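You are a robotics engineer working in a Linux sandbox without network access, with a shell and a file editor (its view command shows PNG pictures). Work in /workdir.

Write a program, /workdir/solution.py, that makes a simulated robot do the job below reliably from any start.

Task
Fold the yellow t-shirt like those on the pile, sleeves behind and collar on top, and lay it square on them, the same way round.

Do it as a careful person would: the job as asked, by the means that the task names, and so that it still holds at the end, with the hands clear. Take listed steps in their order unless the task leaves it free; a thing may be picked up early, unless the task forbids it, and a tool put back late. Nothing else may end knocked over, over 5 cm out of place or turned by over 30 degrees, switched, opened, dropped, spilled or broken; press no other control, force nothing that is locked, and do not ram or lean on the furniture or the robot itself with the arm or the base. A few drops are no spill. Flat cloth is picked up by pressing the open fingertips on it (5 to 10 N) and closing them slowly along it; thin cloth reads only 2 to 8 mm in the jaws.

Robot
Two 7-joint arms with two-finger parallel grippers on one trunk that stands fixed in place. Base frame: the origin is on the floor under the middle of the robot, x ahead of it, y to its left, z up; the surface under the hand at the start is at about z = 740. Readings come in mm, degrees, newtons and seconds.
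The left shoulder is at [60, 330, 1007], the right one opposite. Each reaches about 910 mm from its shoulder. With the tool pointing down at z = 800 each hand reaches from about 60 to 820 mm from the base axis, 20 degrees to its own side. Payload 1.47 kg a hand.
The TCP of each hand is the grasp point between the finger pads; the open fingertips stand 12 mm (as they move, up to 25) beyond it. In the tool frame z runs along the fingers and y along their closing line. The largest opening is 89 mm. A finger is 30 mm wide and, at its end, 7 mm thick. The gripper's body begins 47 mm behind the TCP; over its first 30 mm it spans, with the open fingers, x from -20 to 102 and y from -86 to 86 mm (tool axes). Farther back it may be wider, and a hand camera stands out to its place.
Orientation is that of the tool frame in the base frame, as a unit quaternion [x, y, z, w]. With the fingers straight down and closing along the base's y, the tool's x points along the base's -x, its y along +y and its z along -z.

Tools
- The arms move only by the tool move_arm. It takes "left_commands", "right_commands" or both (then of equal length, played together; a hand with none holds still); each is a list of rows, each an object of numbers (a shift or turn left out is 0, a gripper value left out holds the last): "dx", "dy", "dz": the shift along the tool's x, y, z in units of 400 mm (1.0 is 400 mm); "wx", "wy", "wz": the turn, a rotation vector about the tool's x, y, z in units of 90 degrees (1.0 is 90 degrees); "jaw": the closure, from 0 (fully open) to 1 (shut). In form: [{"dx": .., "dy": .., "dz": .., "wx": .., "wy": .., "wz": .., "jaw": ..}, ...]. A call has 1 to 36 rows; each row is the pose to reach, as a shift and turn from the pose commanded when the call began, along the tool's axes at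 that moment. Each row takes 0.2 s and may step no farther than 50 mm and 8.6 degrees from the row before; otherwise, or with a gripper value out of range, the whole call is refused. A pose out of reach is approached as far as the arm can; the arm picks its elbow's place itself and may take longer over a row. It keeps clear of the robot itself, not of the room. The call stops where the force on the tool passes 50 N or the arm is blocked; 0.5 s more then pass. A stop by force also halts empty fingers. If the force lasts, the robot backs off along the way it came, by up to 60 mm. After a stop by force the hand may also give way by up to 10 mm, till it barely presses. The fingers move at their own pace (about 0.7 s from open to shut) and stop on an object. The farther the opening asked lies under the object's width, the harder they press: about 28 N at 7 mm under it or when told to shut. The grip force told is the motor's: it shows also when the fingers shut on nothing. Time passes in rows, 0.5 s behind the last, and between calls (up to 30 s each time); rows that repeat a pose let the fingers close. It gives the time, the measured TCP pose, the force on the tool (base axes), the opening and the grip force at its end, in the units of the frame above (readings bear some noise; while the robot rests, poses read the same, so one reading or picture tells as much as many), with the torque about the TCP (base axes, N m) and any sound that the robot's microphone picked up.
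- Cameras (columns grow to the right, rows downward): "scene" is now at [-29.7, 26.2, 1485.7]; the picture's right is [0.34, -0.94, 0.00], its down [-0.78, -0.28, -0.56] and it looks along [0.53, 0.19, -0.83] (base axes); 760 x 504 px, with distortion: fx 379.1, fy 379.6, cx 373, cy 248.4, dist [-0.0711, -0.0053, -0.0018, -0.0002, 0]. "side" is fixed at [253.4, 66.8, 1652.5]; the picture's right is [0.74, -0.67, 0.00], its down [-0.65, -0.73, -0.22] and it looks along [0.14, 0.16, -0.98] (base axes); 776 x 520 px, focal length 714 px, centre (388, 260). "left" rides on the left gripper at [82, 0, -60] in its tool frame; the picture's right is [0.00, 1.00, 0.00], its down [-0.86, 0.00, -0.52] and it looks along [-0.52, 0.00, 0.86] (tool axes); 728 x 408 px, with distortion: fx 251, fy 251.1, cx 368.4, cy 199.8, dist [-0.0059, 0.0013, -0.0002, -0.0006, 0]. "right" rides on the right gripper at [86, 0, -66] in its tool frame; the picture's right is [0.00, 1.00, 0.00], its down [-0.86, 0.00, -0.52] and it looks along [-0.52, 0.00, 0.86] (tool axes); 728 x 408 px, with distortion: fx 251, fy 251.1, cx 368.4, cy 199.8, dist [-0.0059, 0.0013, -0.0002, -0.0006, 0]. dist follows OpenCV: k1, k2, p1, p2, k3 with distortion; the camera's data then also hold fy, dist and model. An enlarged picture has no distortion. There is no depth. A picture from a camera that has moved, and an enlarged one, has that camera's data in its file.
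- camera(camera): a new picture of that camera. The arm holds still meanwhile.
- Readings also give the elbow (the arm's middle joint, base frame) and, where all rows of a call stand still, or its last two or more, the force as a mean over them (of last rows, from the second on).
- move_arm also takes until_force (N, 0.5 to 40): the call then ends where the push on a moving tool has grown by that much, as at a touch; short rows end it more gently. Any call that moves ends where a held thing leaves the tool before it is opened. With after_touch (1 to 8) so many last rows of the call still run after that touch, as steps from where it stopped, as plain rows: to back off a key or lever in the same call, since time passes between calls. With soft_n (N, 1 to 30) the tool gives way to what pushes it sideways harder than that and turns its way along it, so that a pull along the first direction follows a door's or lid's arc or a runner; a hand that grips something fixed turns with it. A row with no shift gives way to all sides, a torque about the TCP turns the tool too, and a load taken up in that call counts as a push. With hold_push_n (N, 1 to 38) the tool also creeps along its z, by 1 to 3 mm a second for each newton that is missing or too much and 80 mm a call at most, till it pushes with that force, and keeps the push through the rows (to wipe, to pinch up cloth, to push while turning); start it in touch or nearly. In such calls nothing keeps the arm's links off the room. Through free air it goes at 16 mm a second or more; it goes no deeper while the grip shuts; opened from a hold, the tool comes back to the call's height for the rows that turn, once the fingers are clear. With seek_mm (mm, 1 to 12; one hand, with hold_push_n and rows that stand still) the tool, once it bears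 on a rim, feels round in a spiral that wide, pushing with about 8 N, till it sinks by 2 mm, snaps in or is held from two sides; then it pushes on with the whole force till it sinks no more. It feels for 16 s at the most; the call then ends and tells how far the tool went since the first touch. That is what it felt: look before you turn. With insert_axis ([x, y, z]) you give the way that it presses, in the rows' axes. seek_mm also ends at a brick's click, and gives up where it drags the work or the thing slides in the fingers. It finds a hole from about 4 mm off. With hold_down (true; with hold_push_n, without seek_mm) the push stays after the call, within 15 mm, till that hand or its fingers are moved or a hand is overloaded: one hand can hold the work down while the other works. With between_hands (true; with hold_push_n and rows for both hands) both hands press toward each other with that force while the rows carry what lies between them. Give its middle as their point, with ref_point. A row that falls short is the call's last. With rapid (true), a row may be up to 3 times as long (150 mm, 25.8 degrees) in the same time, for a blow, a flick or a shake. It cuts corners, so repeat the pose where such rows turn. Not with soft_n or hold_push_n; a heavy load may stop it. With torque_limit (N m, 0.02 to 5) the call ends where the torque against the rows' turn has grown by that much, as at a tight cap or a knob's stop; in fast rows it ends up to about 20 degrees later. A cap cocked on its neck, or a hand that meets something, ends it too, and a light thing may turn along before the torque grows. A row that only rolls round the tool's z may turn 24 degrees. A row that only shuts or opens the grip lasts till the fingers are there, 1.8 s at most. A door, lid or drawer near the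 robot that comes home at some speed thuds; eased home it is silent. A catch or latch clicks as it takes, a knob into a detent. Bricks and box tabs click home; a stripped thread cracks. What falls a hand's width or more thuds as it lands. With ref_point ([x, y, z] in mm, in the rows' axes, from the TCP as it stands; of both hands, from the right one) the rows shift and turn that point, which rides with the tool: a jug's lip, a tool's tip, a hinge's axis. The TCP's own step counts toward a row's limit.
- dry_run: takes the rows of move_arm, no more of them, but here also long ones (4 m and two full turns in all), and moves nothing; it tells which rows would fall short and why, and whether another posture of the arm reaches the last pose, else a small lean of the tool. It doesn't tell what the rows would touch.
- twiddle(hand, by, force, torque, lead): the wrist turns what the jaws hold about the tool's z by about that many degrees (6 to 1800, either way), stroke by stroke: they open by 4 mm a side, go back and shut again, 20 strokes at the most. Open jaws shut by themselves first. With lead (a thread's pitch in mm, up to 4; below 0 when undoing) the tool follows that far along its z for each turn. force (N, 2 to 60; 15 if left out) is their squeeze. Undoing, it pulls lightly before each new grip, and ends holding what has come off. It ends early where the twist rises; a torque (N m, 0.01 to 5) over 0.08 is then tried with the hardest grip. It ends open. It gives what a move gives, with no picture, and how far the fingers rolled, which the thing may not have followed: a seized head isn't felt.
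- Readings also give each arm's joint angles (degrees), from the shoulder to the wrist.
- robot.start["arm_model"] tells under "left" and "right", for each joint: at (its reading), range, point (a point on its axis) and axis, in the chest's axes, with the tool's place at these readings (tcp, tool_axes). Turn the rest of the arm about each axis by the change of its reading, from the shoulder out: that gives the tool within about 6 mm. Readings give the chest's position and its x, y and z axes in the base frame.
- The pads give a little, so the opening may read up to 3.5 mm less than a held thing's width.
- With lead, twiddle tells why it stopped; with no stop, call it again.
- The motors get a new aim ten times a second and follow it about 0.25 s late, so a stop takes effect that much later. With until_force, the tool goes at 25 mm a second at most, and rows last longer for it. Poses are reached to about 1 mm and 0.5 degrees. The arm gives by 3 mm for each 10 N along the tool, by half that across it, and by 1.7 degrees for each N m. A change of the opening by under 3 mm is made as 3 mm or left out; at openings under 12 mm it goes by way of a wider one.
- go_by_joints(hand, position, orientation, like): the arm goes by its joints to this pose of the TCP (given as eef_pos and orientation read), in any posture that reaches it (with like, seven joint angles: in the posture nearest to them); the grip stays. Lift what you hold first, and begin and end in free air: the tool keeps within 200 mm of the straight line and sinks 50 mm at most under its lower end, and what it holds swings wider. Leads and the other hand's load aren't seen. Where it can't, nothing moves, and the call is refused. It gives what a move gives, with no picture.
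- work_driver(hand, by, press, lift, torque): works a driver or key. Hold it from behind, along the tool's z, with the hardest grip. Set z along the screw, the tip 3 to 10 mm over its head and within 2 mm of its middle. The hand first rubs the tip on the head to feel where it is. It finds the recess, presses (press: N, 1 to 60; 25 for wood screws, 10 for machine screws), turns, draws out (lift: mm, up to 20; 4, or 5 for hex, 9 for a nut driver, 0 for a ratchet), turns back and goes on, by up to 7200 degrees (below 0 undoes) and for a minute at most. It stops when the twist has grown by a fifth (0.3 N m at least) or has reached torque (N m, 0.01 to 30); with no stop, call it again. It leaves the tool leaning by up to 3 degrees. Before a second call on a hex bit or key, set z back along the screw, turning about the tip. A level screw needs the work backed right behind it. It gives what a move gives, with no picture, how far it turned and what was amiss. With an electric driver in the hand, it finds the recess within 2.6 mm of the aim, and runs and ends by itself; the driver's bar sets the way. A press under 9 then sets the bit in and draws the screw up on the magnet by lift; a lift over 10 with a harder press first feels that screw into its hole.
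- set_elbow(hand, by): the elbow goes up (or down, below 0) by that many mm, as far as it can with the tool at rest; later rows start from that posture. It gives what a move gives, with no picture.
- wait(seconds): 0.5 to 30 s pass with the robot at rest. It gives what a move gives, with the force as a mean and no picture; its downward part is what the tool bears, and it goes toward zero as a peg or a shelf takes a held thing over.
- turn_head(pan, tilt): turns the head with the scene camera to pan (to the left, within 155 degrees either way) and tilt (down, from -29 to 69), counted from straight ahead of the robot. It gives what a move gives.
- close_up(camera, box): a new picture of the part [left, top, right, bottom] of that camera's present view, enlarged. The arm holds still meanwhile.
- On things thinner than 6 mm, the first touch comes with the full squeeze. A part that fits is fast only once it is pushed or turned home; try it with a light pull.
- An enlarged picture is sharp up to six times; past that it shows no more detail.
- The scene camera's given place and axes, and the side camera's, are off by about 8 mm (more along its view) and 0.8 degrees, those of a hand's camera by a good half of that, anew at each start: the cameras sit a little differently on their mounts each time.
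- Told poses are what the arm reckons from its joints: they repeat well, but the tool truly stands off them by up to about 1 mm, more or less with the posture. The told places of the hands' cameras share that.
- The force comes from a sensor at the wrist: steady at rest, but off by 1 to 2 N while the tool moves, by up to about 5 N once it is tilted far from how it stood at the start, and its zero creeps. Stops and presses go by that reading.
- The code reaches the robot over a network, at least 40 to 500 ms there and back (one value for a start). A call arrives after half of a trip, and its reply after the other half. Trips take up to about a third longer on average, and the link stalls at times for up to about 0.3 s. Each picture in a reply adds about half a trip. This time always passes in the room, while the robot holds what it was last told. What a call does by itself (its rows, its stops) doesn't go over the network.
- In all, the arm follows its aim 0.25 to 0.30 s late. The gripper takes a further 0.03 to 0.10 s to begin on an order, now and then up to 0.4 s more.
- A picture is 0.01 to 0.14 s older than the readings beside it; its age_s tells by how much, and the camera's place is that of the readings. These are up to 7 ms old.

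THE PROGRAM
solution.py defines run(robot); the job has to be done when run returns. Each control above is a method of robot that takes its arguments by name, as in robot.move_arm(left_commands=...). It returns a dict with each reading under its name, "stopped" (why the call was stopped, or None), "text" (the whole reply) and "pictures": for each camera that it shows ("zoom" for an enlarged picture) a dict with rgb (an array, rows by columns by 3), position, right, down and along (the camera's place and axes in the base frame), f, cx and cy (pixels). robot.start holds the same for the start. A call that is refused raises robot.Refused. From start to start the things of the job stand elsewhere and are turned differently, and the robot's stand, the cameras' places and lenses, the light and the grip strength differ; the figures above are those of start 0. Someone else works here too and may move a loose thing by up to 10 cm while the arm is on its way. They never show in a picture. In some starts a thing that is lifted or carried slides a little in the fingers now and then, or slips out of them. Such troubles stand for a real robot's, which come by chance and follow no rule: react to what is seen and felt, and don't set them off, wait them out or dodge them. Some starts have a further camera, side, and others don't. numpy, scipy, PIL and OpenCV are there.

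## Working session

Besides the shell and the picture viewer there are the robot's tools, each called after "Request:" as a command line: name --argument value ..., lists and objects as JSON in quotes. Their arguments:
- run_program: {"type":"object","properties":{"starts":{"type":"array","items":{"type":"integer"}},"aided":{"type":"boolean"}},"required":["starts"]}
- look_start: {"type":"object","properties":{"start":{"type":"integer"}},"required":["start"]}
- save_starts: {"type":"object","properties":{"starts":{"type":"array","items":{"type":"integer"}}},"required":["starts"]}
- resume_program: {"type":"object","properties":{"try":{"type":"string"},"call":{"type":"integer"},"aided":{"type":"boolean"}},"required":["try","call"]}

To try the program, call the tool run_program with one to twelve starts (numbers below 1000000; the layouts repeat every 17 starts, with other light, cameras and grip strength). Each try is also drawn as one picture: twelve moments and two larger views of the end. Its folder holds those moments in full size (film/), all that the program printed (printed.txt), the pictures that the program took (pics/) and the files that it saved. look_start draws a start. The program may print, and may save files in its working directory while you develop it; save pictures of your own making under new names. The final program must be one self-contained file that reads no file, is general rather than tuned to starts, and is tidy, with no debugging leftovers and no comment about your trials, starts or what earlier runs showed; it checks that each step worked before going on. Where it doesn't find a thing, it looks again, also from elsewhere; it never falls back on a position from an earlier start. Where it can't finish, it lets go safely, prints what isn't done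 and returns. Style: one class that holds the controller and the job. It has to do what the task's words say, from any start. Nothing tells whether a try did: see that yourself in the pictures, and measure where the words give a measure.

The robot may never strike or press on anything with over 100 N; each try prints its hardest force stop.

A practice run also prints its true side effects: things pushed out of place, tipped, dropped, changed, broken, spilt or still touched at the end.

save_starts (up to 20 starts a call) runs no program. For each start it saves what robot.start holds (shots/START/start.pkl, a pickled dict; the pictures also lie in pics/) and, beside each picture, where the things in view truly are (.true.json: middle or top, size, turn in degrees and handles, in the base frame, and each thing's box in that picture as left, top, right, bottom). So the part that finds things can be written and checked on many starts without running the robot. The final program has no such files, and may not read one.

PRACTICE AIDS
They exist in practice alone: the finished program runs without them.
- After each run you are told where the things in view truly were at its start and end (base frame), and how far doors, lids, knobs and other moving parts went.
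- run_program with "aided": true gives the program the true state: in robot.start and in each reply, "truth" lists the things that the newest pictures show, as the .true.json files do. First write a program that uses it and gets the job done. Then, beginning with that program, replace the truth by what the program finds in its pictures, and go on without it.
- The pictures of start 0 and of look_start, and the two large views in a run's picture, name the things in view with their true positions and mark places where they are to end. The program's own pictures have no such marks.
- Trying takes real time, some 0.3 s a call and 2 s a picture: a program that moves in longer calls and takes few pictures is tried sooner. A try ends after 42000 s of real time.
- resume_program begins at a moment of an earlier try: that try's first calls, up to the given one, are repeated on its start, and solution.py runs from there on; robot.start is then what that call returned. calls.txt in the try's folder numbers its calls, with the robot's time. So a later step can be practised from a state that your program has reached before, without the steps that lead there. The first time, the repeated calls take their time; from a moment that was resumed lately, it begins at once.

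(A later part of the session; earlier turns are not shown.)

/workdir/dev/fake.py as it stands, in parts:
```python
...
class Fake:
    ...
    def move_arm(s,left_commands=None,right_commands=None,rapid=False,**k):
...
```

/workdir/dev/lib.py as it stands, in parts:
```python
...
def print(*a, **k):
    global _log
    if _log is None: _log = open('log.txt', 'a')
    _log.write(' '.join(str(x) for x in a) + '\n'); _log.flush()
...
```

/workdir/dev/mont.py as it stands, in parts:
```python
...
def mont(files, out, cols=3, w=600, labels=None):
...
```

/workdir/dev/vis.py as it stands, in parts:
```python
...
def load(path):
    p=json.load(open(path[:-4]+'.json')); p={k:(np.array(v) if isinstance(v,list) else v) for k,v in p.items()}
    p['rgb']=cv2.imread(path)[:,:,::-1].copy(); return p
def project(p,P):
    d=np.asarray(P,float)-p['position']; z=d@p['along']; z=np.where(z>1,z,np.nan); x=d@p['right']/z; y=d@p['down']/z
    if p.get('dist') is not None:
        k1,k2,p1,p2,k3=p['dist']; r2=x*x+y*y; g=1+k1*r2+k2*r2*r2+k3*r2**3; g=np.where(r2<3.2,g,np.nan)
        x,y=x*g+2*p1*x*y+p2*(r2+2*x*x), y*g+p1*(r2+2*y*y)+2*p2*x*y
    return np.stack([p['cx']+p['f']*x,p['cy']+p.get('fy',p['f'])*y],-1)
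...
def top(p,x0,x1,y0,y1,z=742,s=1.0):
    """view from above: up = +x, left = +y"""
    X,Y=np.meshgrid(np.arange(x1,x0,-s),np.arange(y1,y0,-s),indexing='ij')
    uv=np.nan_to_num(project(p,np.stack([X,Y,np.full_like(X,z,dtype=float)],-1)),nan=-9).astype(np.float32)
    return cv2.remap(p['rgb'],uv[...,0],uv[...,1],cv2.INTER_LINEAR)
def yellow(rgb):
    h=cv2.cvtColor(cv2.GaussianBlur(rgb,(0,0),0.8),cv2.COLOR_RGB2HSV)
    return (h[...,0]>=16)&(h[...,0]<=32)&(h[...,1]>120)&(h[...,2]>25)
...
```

View /workdir/dev/view/m0.png

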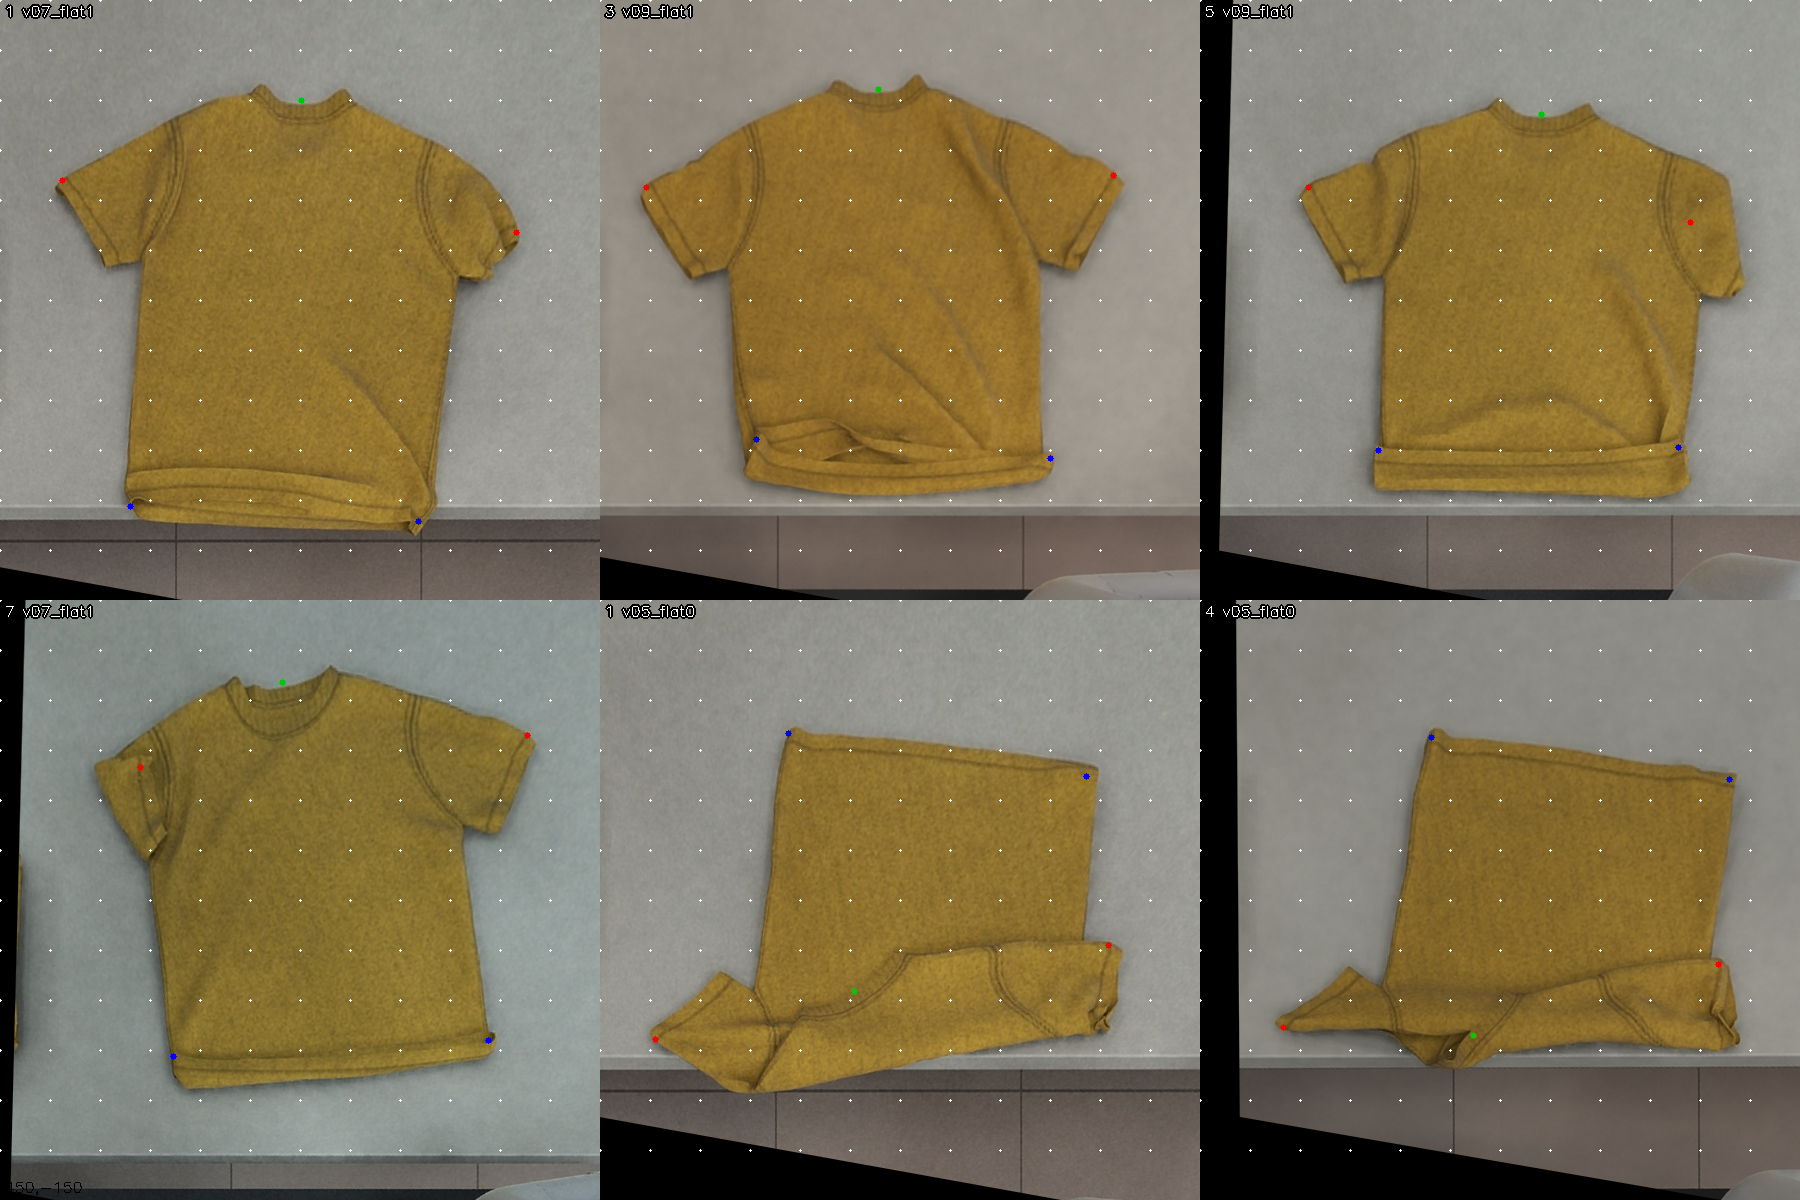

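View /workdir/dev/view/m.png

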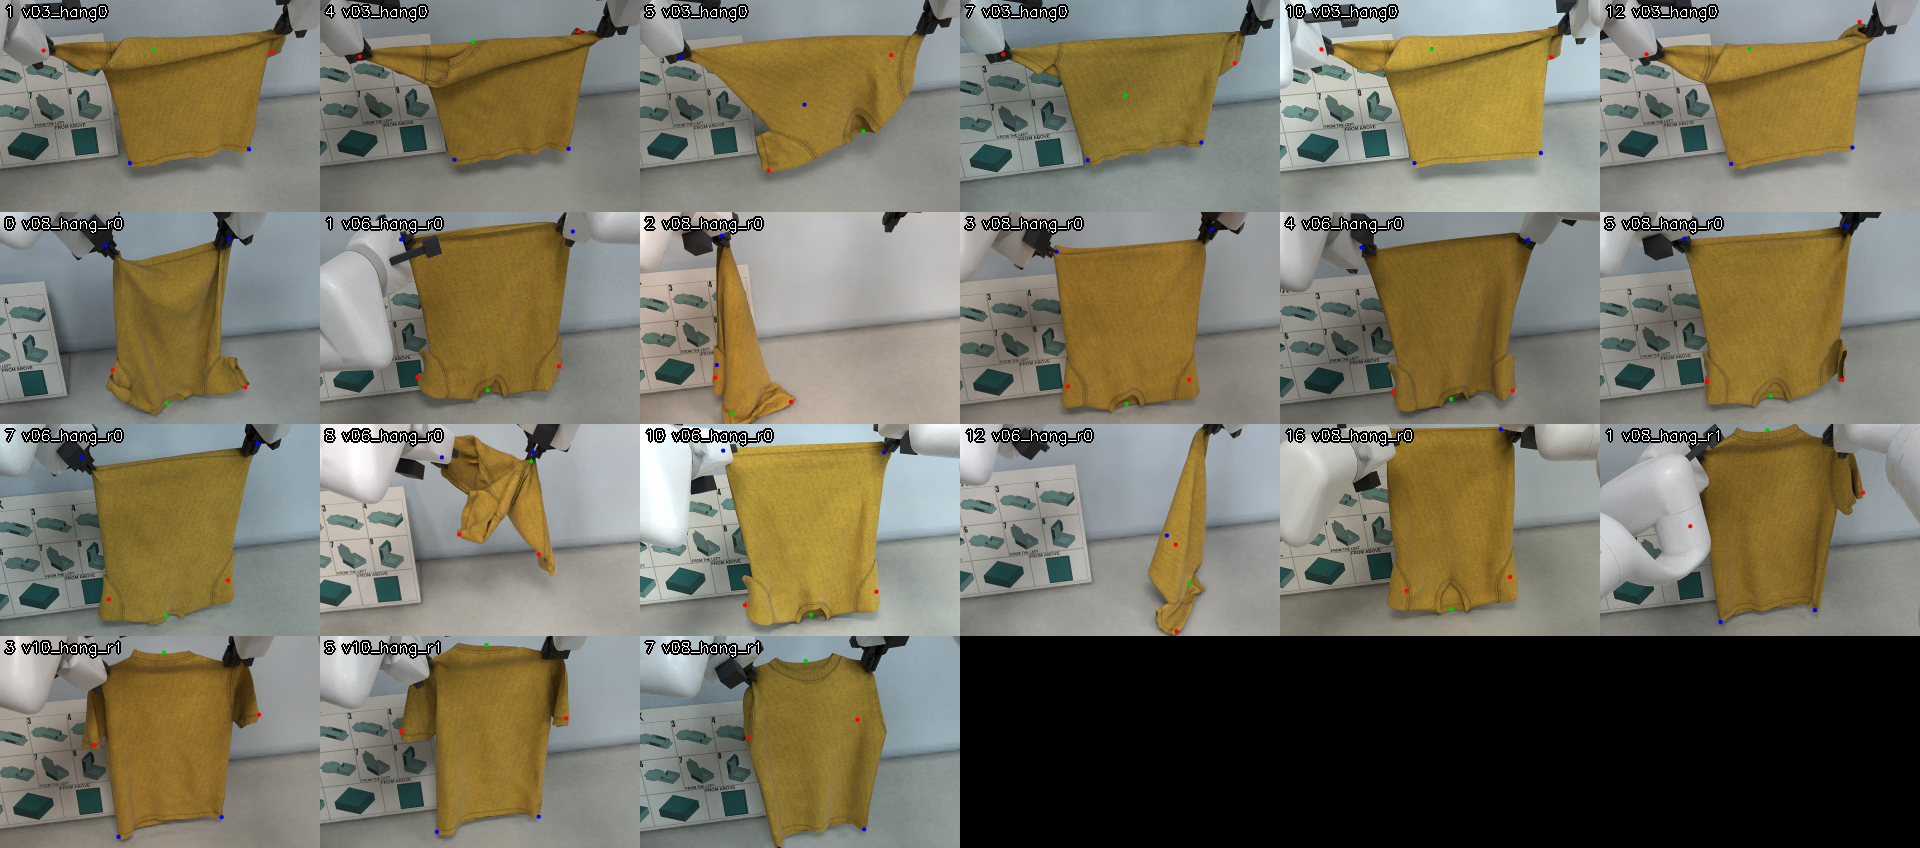

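```bash
cd /workdir; for s in 006_start13 007_start8 007_start13; do echo == $s; tail -7 runs/$s/log.txt | cut -c1-150; tail -3 runs/$s/calls.txt; tail -3 runs/$s/printed.txt | cut -c1-200; ls -la --time-style=full-iso runs/$s | awk '{print $7,$9}' | tail -30 | tr '\n' ' '; done; echo; for s in 2 12; do echo == $s; grep -A14 -B6 'touch+close' runs/007_start$s/log.txt | tail -22 | cut -c1-150; done; grep holding runs/007*/log.txt; cat runs/00[67]*/log.txt | grep -o 'wall [0-9]*' | sort -k2 -n | tail -8 | tr '\n' ' '
```

```text
== 006_start13
      r [451.1, -583.9, 893.6] F [-0.1, 0.1, 0.0] gap 40.0 0.0 q [-25, 4, -9, 124, 1, 51, 56]
   pinch right [ 494.7 -185.3] az 74.9768554886453 lean 0
#24 move_arm approach wall 10/437 t=36.6 stop=None []
      r [495.2, -184.5, 789.0] F [-0.4, 0.4, 0.5] gap 40.0 0.0 q [1, 16, 17, 131, -8, 35, -50]
#25 move_arm touch wall 53/490 t=38.5 stop=stopped in row 6 (right hand): the force on the tool changed by as muc []
      r [496.1, -185.4, 766.9] F [-0.1, 0.5, 1.4] gap 40.0 0.1 q [2, 19, 16, 131, -10, 31, -49]
   touch height 2.3003934103761594
23 34.0 s move_arm
24 36.6 s move_arm
25 38.5 s move_arm
Refused: the controller broke the call off; the robot may have moved
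  01:58:39.023595825 . 04:02:58.939260809 .. 00:00:00.000000000 calls.txt 01:58:39.011595826 film 00:00:00.000000000 film.png 01:47:05.323626978 log.txt 01:45:06.848251762 pics 01:56:46.367600884 printed.txt 01:38:53.936659745 solution.py 01:39:37.487923254 v01_heap.pkl 01:42:52.301071169 v02_hang.pkl 01:45:06.866841691 v03_rope.pkl == 007_start8
#36 close_up  wall 2/2005 t=None stop=None 
      truth [[282, -208, 763], [291, -12, 742], [250, -21, 745], [519, -233, 757]] [285.0, -198.0, 760.0] 0.28 top 804.0
   pinch left [290.2 -38. ] az -1 lean 0
   pinch right [ 282.4 -206. ] az -1 lean 0
#37 move_arm approach wall 47/2052 t=86.1 stop=None []
      l [291.2, -36.3, 777.0] F [-0.5, -0.3, 0.3] gap 23.9 0.0 q [18, 17, 38, 135, -20, 33, 72]
      r [282.8, -206.4, 780.7] F [-0.2, 0.1, -0.2] gap 25.3 0.0 q [20, -18, 11, 172, 8, 26, 24]
35 82.3 s move_arm
36 82.5 s close_up
37 86.1 s move_arm
Refused: the controller broke the call off; the robot may have moved
  03:17:41.431382849 . 04:02:58.939260809 .. 00:00:00.000000000 calls.txt 03:17:41.419382850 film 00:00:00.000000000 film.png 03:04:55.131417263 log.txt 03:04:07.726153763 pics 03:14:48.247390626 printed.txt 02:30:41.454072641 solution.py 02:31:39.491714175 v01_heap.pkl 02:40:41.585491006 v02_rope.pkl 02:48:09.262049421 v03_hang0.pkl 02:50:41.290788235 v04_laid0.pkl 02:51:52.435658801 v05_flat0.pkl 03:00:55.227428036 v06_hang_r0.pkl 03:04:07.747419391 v07_flat1.pkl == 007_start13
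#28 close_up  wall 2/1276 t=None stop=None 
      truth [[339, -143, 770], [484, -27, 742], [285, 52, 743], [262, -338, 762]] [305.0, -139.0, 768.0] 0.35 top 788.0
   pinch left [462.4 -41.2] az -63 lean 0
   pinch right [ 339.2 -139.7] az -63 lean 0
#29 move_arm approach wall 29/1306 t=59.1 stop=None []
      l [464.3, -38.9, 777.1] F [0.3, 0.2, 0.1] gap 27.4 0.0 q [25, 31, 19, 109, -15, 42, -10]
      r [337.1, -141.1, 778.4] F [-0.8, -0.1, 1.7] gap 16.6 0.1 q [-4, -2, 38, 156, 3, 26, 95]
27 56.5 s move_arm
28 56.5 s close_up
29 59.1 s move_arm
Refused: the controller broke the call off; the robot may have moved
  03:03:53.191420044 . 04:02:58.939260809 .. 00:00:00.000000000 calls.txt 03:03:53.179420045 film 00:00:00.000000000 film.png 02:52:02.607451956 log.txt 02:51:33.241757772 pics 03:01:47.727425679 printed.txt 02:30:15.662998062 solution.py 02:30:58.310588663 v01_heap.pkl 02:38:47.672022628 v02_rope.pkl 02:47:30.985666059 v03_hang0.pkl 02:50:32.314963512 v04_laid0.pkl 02:51:33.263130731 v05_flat0.pkl 
== 2
--
      truth [[539, -392, 742], [575, -81, 742], [292, 51, 749], [376, -425, 747]] [401.0, -172.0, 746.0] 0.67 top 762.0
   pinch left [562.3 -90.3] az -7 lean 0
   pinch right [ 529.5 -373.5] az -7 lean 0
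#37 move_arm approach wall 24/1867 t=83.4 stop=None []
      l [562.3, -90.0, 779.5] F [-0.1, 0.1, 0.1] gap 27.3 0.0 q [24, 52, 24, 76, -22, 57, 45]
      r [527.3, -372.8, 779.8] F [-0.1, -0.3, -0.2] gap 26.8 0.2 q [7, 18, -12, 128, 6, 34, -3]
#38 move_arm touch+close wall 231/2098 t=92.7 stop=None ['a touch in row 5; it went on from row 6']
      l [560.0, -90.2, 767.8] F [0.2, 0.0, 1.4] gap 2.3 20.0 q [24, 52, 24, 77, -22, 56, 45]
      r [526.4, -373.2, 767.1] F [0.0, -0.4, 0.7] gap 0.0 13.6 q [7, 20, -12, 129, 7, 32, -4]
   height {'left': np.float64(3.2), 'right': np.float64(2.5)}
#39 move_arm lift wall 48/2146 t=94.8 stop=None []
      l [743.0, -29.6, 1179.2] F [0.4, 0.6, -1.0] gap 2.3 20.0 q [10, 30, 26, 68, -22, 34, 33]
      r [745.4, -313.2, 1185.7] F [0.2, 0.5, -0.2] gap 0.0 13.5 q [9, 20, -10, 69, 5, 59, 6]
#40 move_arm stretch wall 25/2171 t=96.3 stop=None []
      l [742.3, -10.7, 1179.8] F [0.0, 0.5, -0.4] gap 2.3 20.9 q [7, 28, 27, 72, -20, 32, 30]
      r [746.2, -333.8, 1186.0] F [0.0, 0.3, -0.2] gap 0.0 13.8 q [7, 20, -10, 69, 6, 59, 3]
   stretched 274 -> 314
#41 close_up  wall 3/2174 t=None stop=None 
      truth [[747, 40, 887], [770, -15, 1166], [777, 52, 825], [739, -138, 741]] [723.0, 23.0, 742.0] 0.17 top 1177.0
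#42 move_arm lay wall 87/2260 t=100.2 stop=None []
      l [290.5, -18.3, 776.0] F [0.5, 0.6, 0.7] gap 2.3 20.4 q [20, 14, 35, 140, -16, 30, 61]
== 12
--
      truth [[581, -345, 742], [620, -30, 750], [320, 102, 755], [387, -338, 763]] [352.0, -92.0, 758.0] 0.7 top 777.0
   pinch left [607.1 -39.6] az 24 lean 0
   pinch right [ 571.5 -326.8] az -66 lean 0
#29 move_arm approach wall 23/1055 t=51.2 stop=None []
      l [608.1, -38.3, 778.6] F [-0.6, -0.2, 0.0] gap 26.4 0.0 q [24, 51, 14, 74, -13, 57, 65]
      r [570.2, -326.3, 780.6] F [-0.4, -0.1, -0.3] gap 27.2 0.1 q [3, 24, -3, 119, 2, 37, 65]
#30 move_arm touch+close wall 303/1359 t=59.7 stop=None ['a touch in row 4; it went on from row 5']
      l [609.0, -39.1, 767.3] F [0.3, -0.4, 3.2] gap 0.0 12.7 q [25, 52, 14, 74, -13, 55, 65]
      r [570.8, -326.3, 767.5] F [-0.3, 0.9, 3.0] gap 3.6 22.2 q [3, 26, -3, 119, 2, 35, 65]
   height {'left': np.float64(2.7), 'right': np.float64(2.9)}
#31 move_arm lift wall 74/1432 t=61.7 stop=None []
      l [778.6, 24.8, 1177.4] F [-0.4, 0.4, 0.4] gap 0.0 13.1 q [14, 29, 13, 70, -11, 28, 53]
      r [779.5, -267.3, 1181.9] F [0.4, 0.6, -0.4] gap 3.2 22.1 q [6, 21, -2, 73, 2, 44, 70]
#32 move_arm stretch wall 62/1494 t=63.9 stop=None []
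      l [778.6, 43.3, 1176.8] F [-0.3, -0.2, 0.0] gap 0.0 12.8 q [11, 27, 14, 73, -9, 27, 51]
      r [778.6, -287.9, 1181.3] F [0.5, 0.3, -0.7] gap 3.2 21.7 q [5, 20, -2, 74, 4, 44, 67]
   stretched 283 -> 322
#33 close_up  wall 5/1499 t=None stop=None 
      truth [[803, -308, 1168], [856, -224, 892], [651, -210, 755], [878, -255, 846]] [837.0, -290.0, 742.0] 0.15 top 1172.0
#34 move_arm lay wall 138/1637 t=67.9 stop=None []
      l [325.3, 34.5, 775.5] F [0.0, 0.2, 0.4] gap 0.0 12.7 q [22, 9, 25, 144, -7, 28, 78]
runs/007_start0/log.txt:holding {'left': 0, 'right': 2} [np.float64(19.0), np.float64(26.0)]
runs/007_start0/log.txt:holding {'left': 3, 'right': 2} [np.float64(6.0), np.float64(21.0)]
runs/007_start1/log.txt:holding {'left': 2, 'right': 3} [np.float64(8.0), np.float64(75.0)]
runs/007_start10/log.txt:holding {'left': 2, 'right': 3} [np.float64(8.0), np.float64(79.0)]
runs/007_start12/log.txt:holding {'left': 2, 'right': 3} [np.float64(17.0), np.float64(42.0)]
runs/007_start13/log.txt:holding {'left': 2, 'right': 3} [np.float64(11.0), np.float64(68.0)]
runs/007_start16/log.txt:holding {'left': 1, 'right': 3} [np.float64(48.0), np.float64(59.0)]
runs/007_start16/log.txt:holding {'left': 2, 'right': 3} [np.float64(2.0), np.float64(67.0)]
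runs/007_start2/log.txt:holding {'left': 1, 'right': 3} [np.float64(19.0), np.float64(63.0)]
runs/007_start2/log.txt:holding {'left': 2, 'right': 3} [np.float64(1.0), np.float64(83.0)]
runs/007_start3/log.txt:holding {'left': 1, 'right': 3} [np.float64(92.0), np.float64(83.0)]
runs/007_start3/log.txt:holding {'left': 2, 'right': 3} [np.float64(118.0), np.float64(83.0)]
runs/007_start4/log.txt:holding {'left': 2, 'right': 3} [np.float64(11.0), np.float64(67.0)]
runs/007_start5/log.txt:holding {'left': 1, 'right': 3} [np.float64(8.0), np.float64(69.0)]
runs/007_start5/log.txt:holding {'left': 2, 'right': 3} [np.float64(35.0), np.float64(75.0)]
runs/007_start7/log.txt:holding {'left': 3, 'right': 2} [np.float64(2.0), np.float64(72.0)]
runs/007_start8/log.txt:holding {'left': 2, 'right': 3} [np.float64(4.0), np.float64(67.0)]
wall 393 wall 403 wall 404 wall 413 wall 415 wall 444 wall 527 wall 528 
```

```bash
cd /workdir; cat > solution.py <<'EOF'
import time, numpy as np
def run(robot):
    def call(note, rows, **kw):
        t=time.time(); r=robot.move_arm(right_commands=rows, **kw)
        print(note, 'wall %.0f'%(time.time()-t), r['t'], r['right_eef_pos'], r['right_force'], r['right_finger_gap'], r['right_gripper_force'], r['stopped'], [l for l in r['text'].split('\n') if not l.startswith(('t:','left','right','chest','head'))])
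        return r
    s=robot.start; print(s['t'], s['right_eef_pos'], s['right_force'], s['right_finger_gap'])
    j=1-20/89
    call('down', [dict(dz=8/400,jaw=j),dict(dz=16/400,jaw=j)])
    rows=[dict(dx=0.6/400*(-1)**k,jaw=j+(1-j)*f) for k,f in enumerate((0,0,0,0,0,.33,.66,1,1))]
    call('push+close', rows, hold_push_n=7)
    call('lift', [dict(dz=-20/400)])
EOF
```

```text
(no output)
```

Request:
resume_program --try "007_start1" --call 16 --aided true

```text
start 1: the program ran to its end; ended at 25 s after 3 calls; force stops 0; side effects: tee is still touched; picture: runs/010_start1/film.png
truly, at the start (base frame, mm): yellow t-shirt middle [574.0, -35.0, 770.0], its own corners (two of the hem, then the upper outer ends) [[542.0, -43.0, 751.0], [566.0, -52.0, 741.0], [617.0, -130.0, 741.0], [569.0, 67.0, 742.0]], the middle of its top edge [623.0, -26.0, 742.0], 22% lying open; folded yellow t-shirt middle [542.0, 216.0, 771.0], turned -89.0 degrees; folded yellow t-shirt middle [552.0, 220.0, 750.0], turned -91.0 degrees
truly, at the end (base frame, mm): yellow t-shirt middle [573.0, -35.0, 769.0], its own corners (two of the hem, then the upper outer ends) [[542.0, -43.0, 750.0], [566.0, -52.0, 741.0], [617.0, -130.0, 741.0], [562.0, 68.0, 745.0]], the middle of its top edge [622.0, -26.0, 742.0], 22% lying open; folded yellow t-shirt middle [542.0, 216.0, 771.0], turned -89.0 degrees; folded yellow t-shirt middle [552.0, 220.0, 750.0], turned -91.0 degrees
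19.9 [491.3, 40.0, 788.8] [-0.1, 0.1, 0.0] 20.5
down wall 16 21.7 [490.9, 39.8, 773.1] [0.0, 0.1, 0.1] 20.5 0.0 None []
push+close wall 31 24.1 [492.0, 41.5, 767.2] [0.1, 0.0, 5.8] 2.7 20.6 None []
lift wall 14 24.9 [490.5, 39.5, 782.8] [0.0, 0.1, 0.1] 2.7 20.5 None []
```

```bash
cd /workdir; cat > dev/t_tmpl.py <<'EOF'
import sys,glob,pickle; sys.path.insert(0,'/workdir/dev')
from vis import *; from mont import mont
from scipy import ndimage
from scipy.optimize import least_squares
HALF=np.array([[0,15],[25,13],[42,0],[54,8],[127,41],[240,103],[192,187],[157,180],[155,445],[0,445]],float)
def dense(P,s=8):
    return np.vstack([np.linspace(a,b,max(2,int(np.linalg.norm(b-a)/s)),endpoint=False) for a,b in zip(P,P[1:])])
def mirror(P): return np.vstack([P,P*[-1,1]])
T=mirror(np.vstack([dense(HALF[:5],5),dense(np.array([[157,200],[155,380.]]))]))
def place(q,P):
    a=np.array([np.cos(q[2]),np.sin(q[2])]); n=np.array([-a[1],a[0]]); return q[:2]+P[:,:1]*n-P[:,1:]*a
ims=[]
for s in (1,3,5,7,10,16):
    f=glob.glob(f'runs/007_start{s}/v*_flat1.pkl')[0]; p,t,st=pickle.load(open(f,'rb'))
    x1,y1=950,150
    im=top(p,200,x1,-600,y1,744,1.0); m=cv2.morphologyEx(yellow(im).astype(np.uint8),cv2.MORPH_OPEN,np.ones((3,3)))
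    n,l,stt,c=cv2.connectedComponentsWithStats(m); m=ndimage.binary_fill_holes(l==1+np.argmax(stt[1:,4]))
    sd=ndimage.distance_transform_edt(~m)-ndimage.distance_transform_edt(m)
    I,J=np.nonzero(m); q=np.array([x1-I.min(),y1-J.mean(),0])
    def res(q):
        P=place(q,T); return ndimage.map_coordinates(sd,[x1-P[:,0],y1-P[:,1]],order=1,mode='nearest')
    for fs in (20,4): q=least_squares(res,q,loss='cauchy',f_scale=fs,x_scale=[1,1,.005]).x
    print(s,q,np.mean(abs(res(q))<5))
    W,D=np.meshgrid(np.arange(-270,270,1.),np.arange(-30,480,1.)); P=place(q,np.c_[W.ravel(),D.ravel()])
    uv=np.nan_to_num(project(p,np.c_[P,np.full(len(P),744)])).astype(np.float32).reshape(*W.shape,2)
    o=cv2.remap(p['rgb'],uv[...,0],uv[...,1],cv2.INTER_CUBIC)[:,:,::-1].copy()
    for w,d in mirror(dense(HALF,10)): cv2.circle(o,(int(w+270),int(d+30)),1,(255,0,0),-1)
    ims.append(o)
mont(ims,'dev/view/m.png',3,600)
EOF
python3 dev/t_tmpl.py
```

```text
1 [ 7.60235400e+02 -2.02457452e+02 -5.13643586e-02] 0.8163265306122449
3 [ 6.70392623e+02 -1.77379715e+02  2.52438774e-02] 0.8163265306122449
5 [ 6.46883759e+02 -1.92997826e+02 -2.89099167e-02] 0.7857142857142857
7 [ 6.78988183e+02 -1.31125093e+02  1.28802760e-01] 0.8469387755102041
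10 [ 7.98070271e+02 -9.29655393e+01  5.92671706e-02] 0.8061224489795918
16 [ 7.94952760e+02 -1.12981829e+02 -2.97985620e-02] 0.5612244897959183
```

View /workdir/dev/view/m.png

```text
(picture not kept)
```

```bash
cd /workdir; cat dev/fake.py dev/t_fake.py; python3 - <<'EOF'
import pickle
s=pickle.load(open('shots/3/start.pkl','rb')); print(s.keys()); print({k:(v if k!='rgb' else v.shape) for k,v in s['pictures']['scene'].items()}); print(s['arm_model']['right']['range'])
EOF
```

```text
"""Kinematic stand-in for the robot, to catch refused rows, unreachable poses and crashes before a real try."""
import pickle, json, sys, numpy as np, cv2
from scipy.spatial.transform import Rotation as Rot
sys.path.insert(0,'/workdir/dev')
from kin import Arm
class Fake:
    class Refused(Exception): pass
    def __init__(s,n):
        s.start=pickle.load(open(f'/workdir/shots/{n}/start.pkl','rb')); s.start['truth']=json.load(open(f'/workdir/shots/{n}/pics/000_scene.true.json'))['things']
        s.st={k:v for k,v in s.start.items() if k not in('pictures','arm_model')}; s.st['text']=''
        s.arm={h:Arm(s.start['arm_model'][h],np.array(s.start['chest position'])) for h in('left','right')}
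    def reply(s,**k): return dict(s.st,pictures={},**k)
    def put(s,h,p,R,q0=None):
        q,e1,e2=s.arm[h].ik(p,R.as_matrix(),s.st[h+'_joint angles'] if q0 is None else q0,rest=0.0)
        s.st[h+'_joint angles']=q.tolist(); s.st[h+'_eef_pos']=list(np.round(p,1)); s.st[h+'_orientation']=list(R.as_quat())
        if e1>2 or e2>1: s.st['text']+=f'SHORT {h} {np.round(p)} {e1:.0f} {e2:.0f} q {np.round(q)}\n'
    def move_arm(s,left_commands=None,right_commands=None,rapid=False,**k):
        s.st['text']=''
        for h,rows in(('left',left_commands),('right',right_commands)):
            if not rows: continue
            assert len(rows)<=36
            p0=np.array(s.st[h+'_eef_pos']);R0=Rot.from_quat(s.st[h+'_orientation']); pp,Rp=p0,R0
            for r in rows:
                p=p0+R0.apply([400*r.get(a,0) for a in('dx','dy','dz')]); R=R0*Rot.from_rotvec([90*r.get(a,0) for a in('wx','wy','wz')],degrees=True)
                f=3 if rapid else 1
                if np.linalg.norm(p-pp)>50*f or np.degrees((Rp.inv()*R).magnitude())>8.6*f: raise s.Refused(f'{h} step')
                s.put(h,p,R); pp,Rp=p,R
            s.st[h+'_finger_gap']=max(2,89*(1-rows[-1]['jaw'])); n=len(rows)
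        s.st['t']=round(s.st['t']+0.2*n+0.8,1); return s.reply()
    def go_by_joints(s,hand,position,orientation,like): s.st['text']=''; s.put(hand,np.array(position),Rot.from_quat(orientation),like); return s.reply()
    def turn_head(s,**k): return s.reply()
    def wait(s,**k): return s.reply()
    def camera(s,camera): return dict(text='',stopped=None,pictures={camera:s.start['pictures'][camera]})
    def close_up(s,camera,box): return dict(text='',stopped=None,pictures={'zoom':s.start['pictures'][camera]})
import sys,os; sys.path[:0]=['/workdir','/workdir/dev']; os.makedirs('/tmp/f',exist_ok=True); os.chdir('/tmp/f'); open('log.txt','w')
import numpy as np, solution, lib2, fake
def cloth(s,name='',area=None,z=744):
    X,Y=np.meshgrid(np.arange(100,1100,3.),np.arange(-800,500,3.)); P=np.c_[X.ravel(),Y.ravel()]
    if name=='heap': c=np.array(s.shirt()['centre'][:2]); return P[(np.linalg.norm(P-c,axis=1)<90)|(np.linalg.norm(P-s.shirt()['own_corners'][3][:2],axis=1)<20)]
    r=s.tip('right')[:2]; Q=P-r
    if name=='rope': return P[(abs(Q[:,0])<(490-Q[:,1])*0.4)&(Q[:,1]>0)]
    x=max(s.front+25,290); y=min(s.pile[1]-140,140)-250; Q=P-[x,y]; t=s.shirt()
    if name=='flat1':
        t['own_corners']=[[x,y+135,741],[x,y-135,741],[x+340,y+245,741],[x+340,y-245,741]]; t['neck']=[x+390,y,741]; return P[(abs(Q[:,1])<135)&(Q[:,0]>0)&(Q[:,0]<400)]
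    t['own_corners']=[[x+400,y+135,741],[x+400,y-135,741],[x+60,y+245,741],[x+60,y-245,741]]; t['neck']=[x+10,y,741]
    return P[(abs(Q[:,1])<90)&(Q[:,0]>0)&(Q[:,0]<(220 if name=='half' else 400))]
lib2.Bot2.cloth=cloth; lib2.find_tip=lambda p,c,R:(lib2.project(p,c+R.apply([0,0,24.6])),1)
for n in sys.argv[1:]: lib2.print('=====',n); os.environ['VAR']=str(solution.VAR[int(n)]); solution.run(fake.Fake(int(n)))
dict_keys(['stopped', 'text', 't', 'left_eef_pos', 'left_orientation', 'left_force', 'left_ft_torque', 'left_finger_gap', 'left_gripper_force', 'left_joint angles', 'left_elbow', 'right_eef_pos', 'right_orientation', 'right_force', 'right_ft_torque', 'right_finger_gap', 'right_gripper_force', 'right_joint angles', 'right_elbow', 'chest position', 'chest axes', 'head pan, tilt', 'pictures', 'arm_model'])
{'position': array([ -23.7,   -0. , 1487.2]), 'right': array([ 5.e-04, -1.e+00,  0.e+00]), 'down': array([-8.180e-01, -4.000e-04, -5.752e-01]), 'along': array([ 5.752e-01,  3.000e-04, -8.180e-01]), 'f': 394.5, 'cx': 373.0, 'cy': 248.4, 'fy': 395.1, 'dist': array([-0.0711, -0.0053, -0.0018, -0.0002,  0.    ]), 'model': 'radial', 'age_s': 0.049, 'rgb': (504, 760, 3)}
[[-175.0, 175.0], [-116.0, 118.0], [-175.0, 175.0], [-3.0, 181.0], [-175.0, 175.0], [-95.0, 178.0], [-175.0, 175.0]]
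```

```bash
cd /workdir; python3 - <<'EOF'
import sys,pickle,json; sys.path.insert(0,'dev')
from vis import *; from mont import mont
ims=[]
for n,cam in ((0,'left'),(0,'side'),(3,'left'),(3,'scene')):
    s=pickle.load(open(f'shots/{n}/start.pkl','rb')); t=json.load(open(f'shots/{n}/pics/000_scene.true.json'))['things']
    pl=[x for x in t if 'folded' in x['name']]; c=pl[0]['centre']
    if n==0 and cam=='left': print(pl)
    ims.append(top(s['pictures'][cam],c[0]-150,c[0]+150,c[1]-150,c[1]+150,778,0.65)[:,:,::-1].copy())
mont(ims,'dev/view/m.png',4,460)
EOF
```

```text
[{'name': 'folded yellow t-shirt', 'centre': [392.0, 465.0, 771.0], 'size': [189.0, 229.0, 21.0], 'yaw': -89.0, 'tilt': 0, 'foot_top_z': [761.0, 782.0], 'box': [243, 189, 313, 274]}, {'name': 'folded yellow t-shirt', 'centre': [402.0, 469.0, 750.0], 'size': [189.0, 229.0, 21.0], 'yaw': -91.0, 'tilt': 0, 'foot_top_z': [738.0, 762.0], 'box': [267, 214, 313, 276]}]
```

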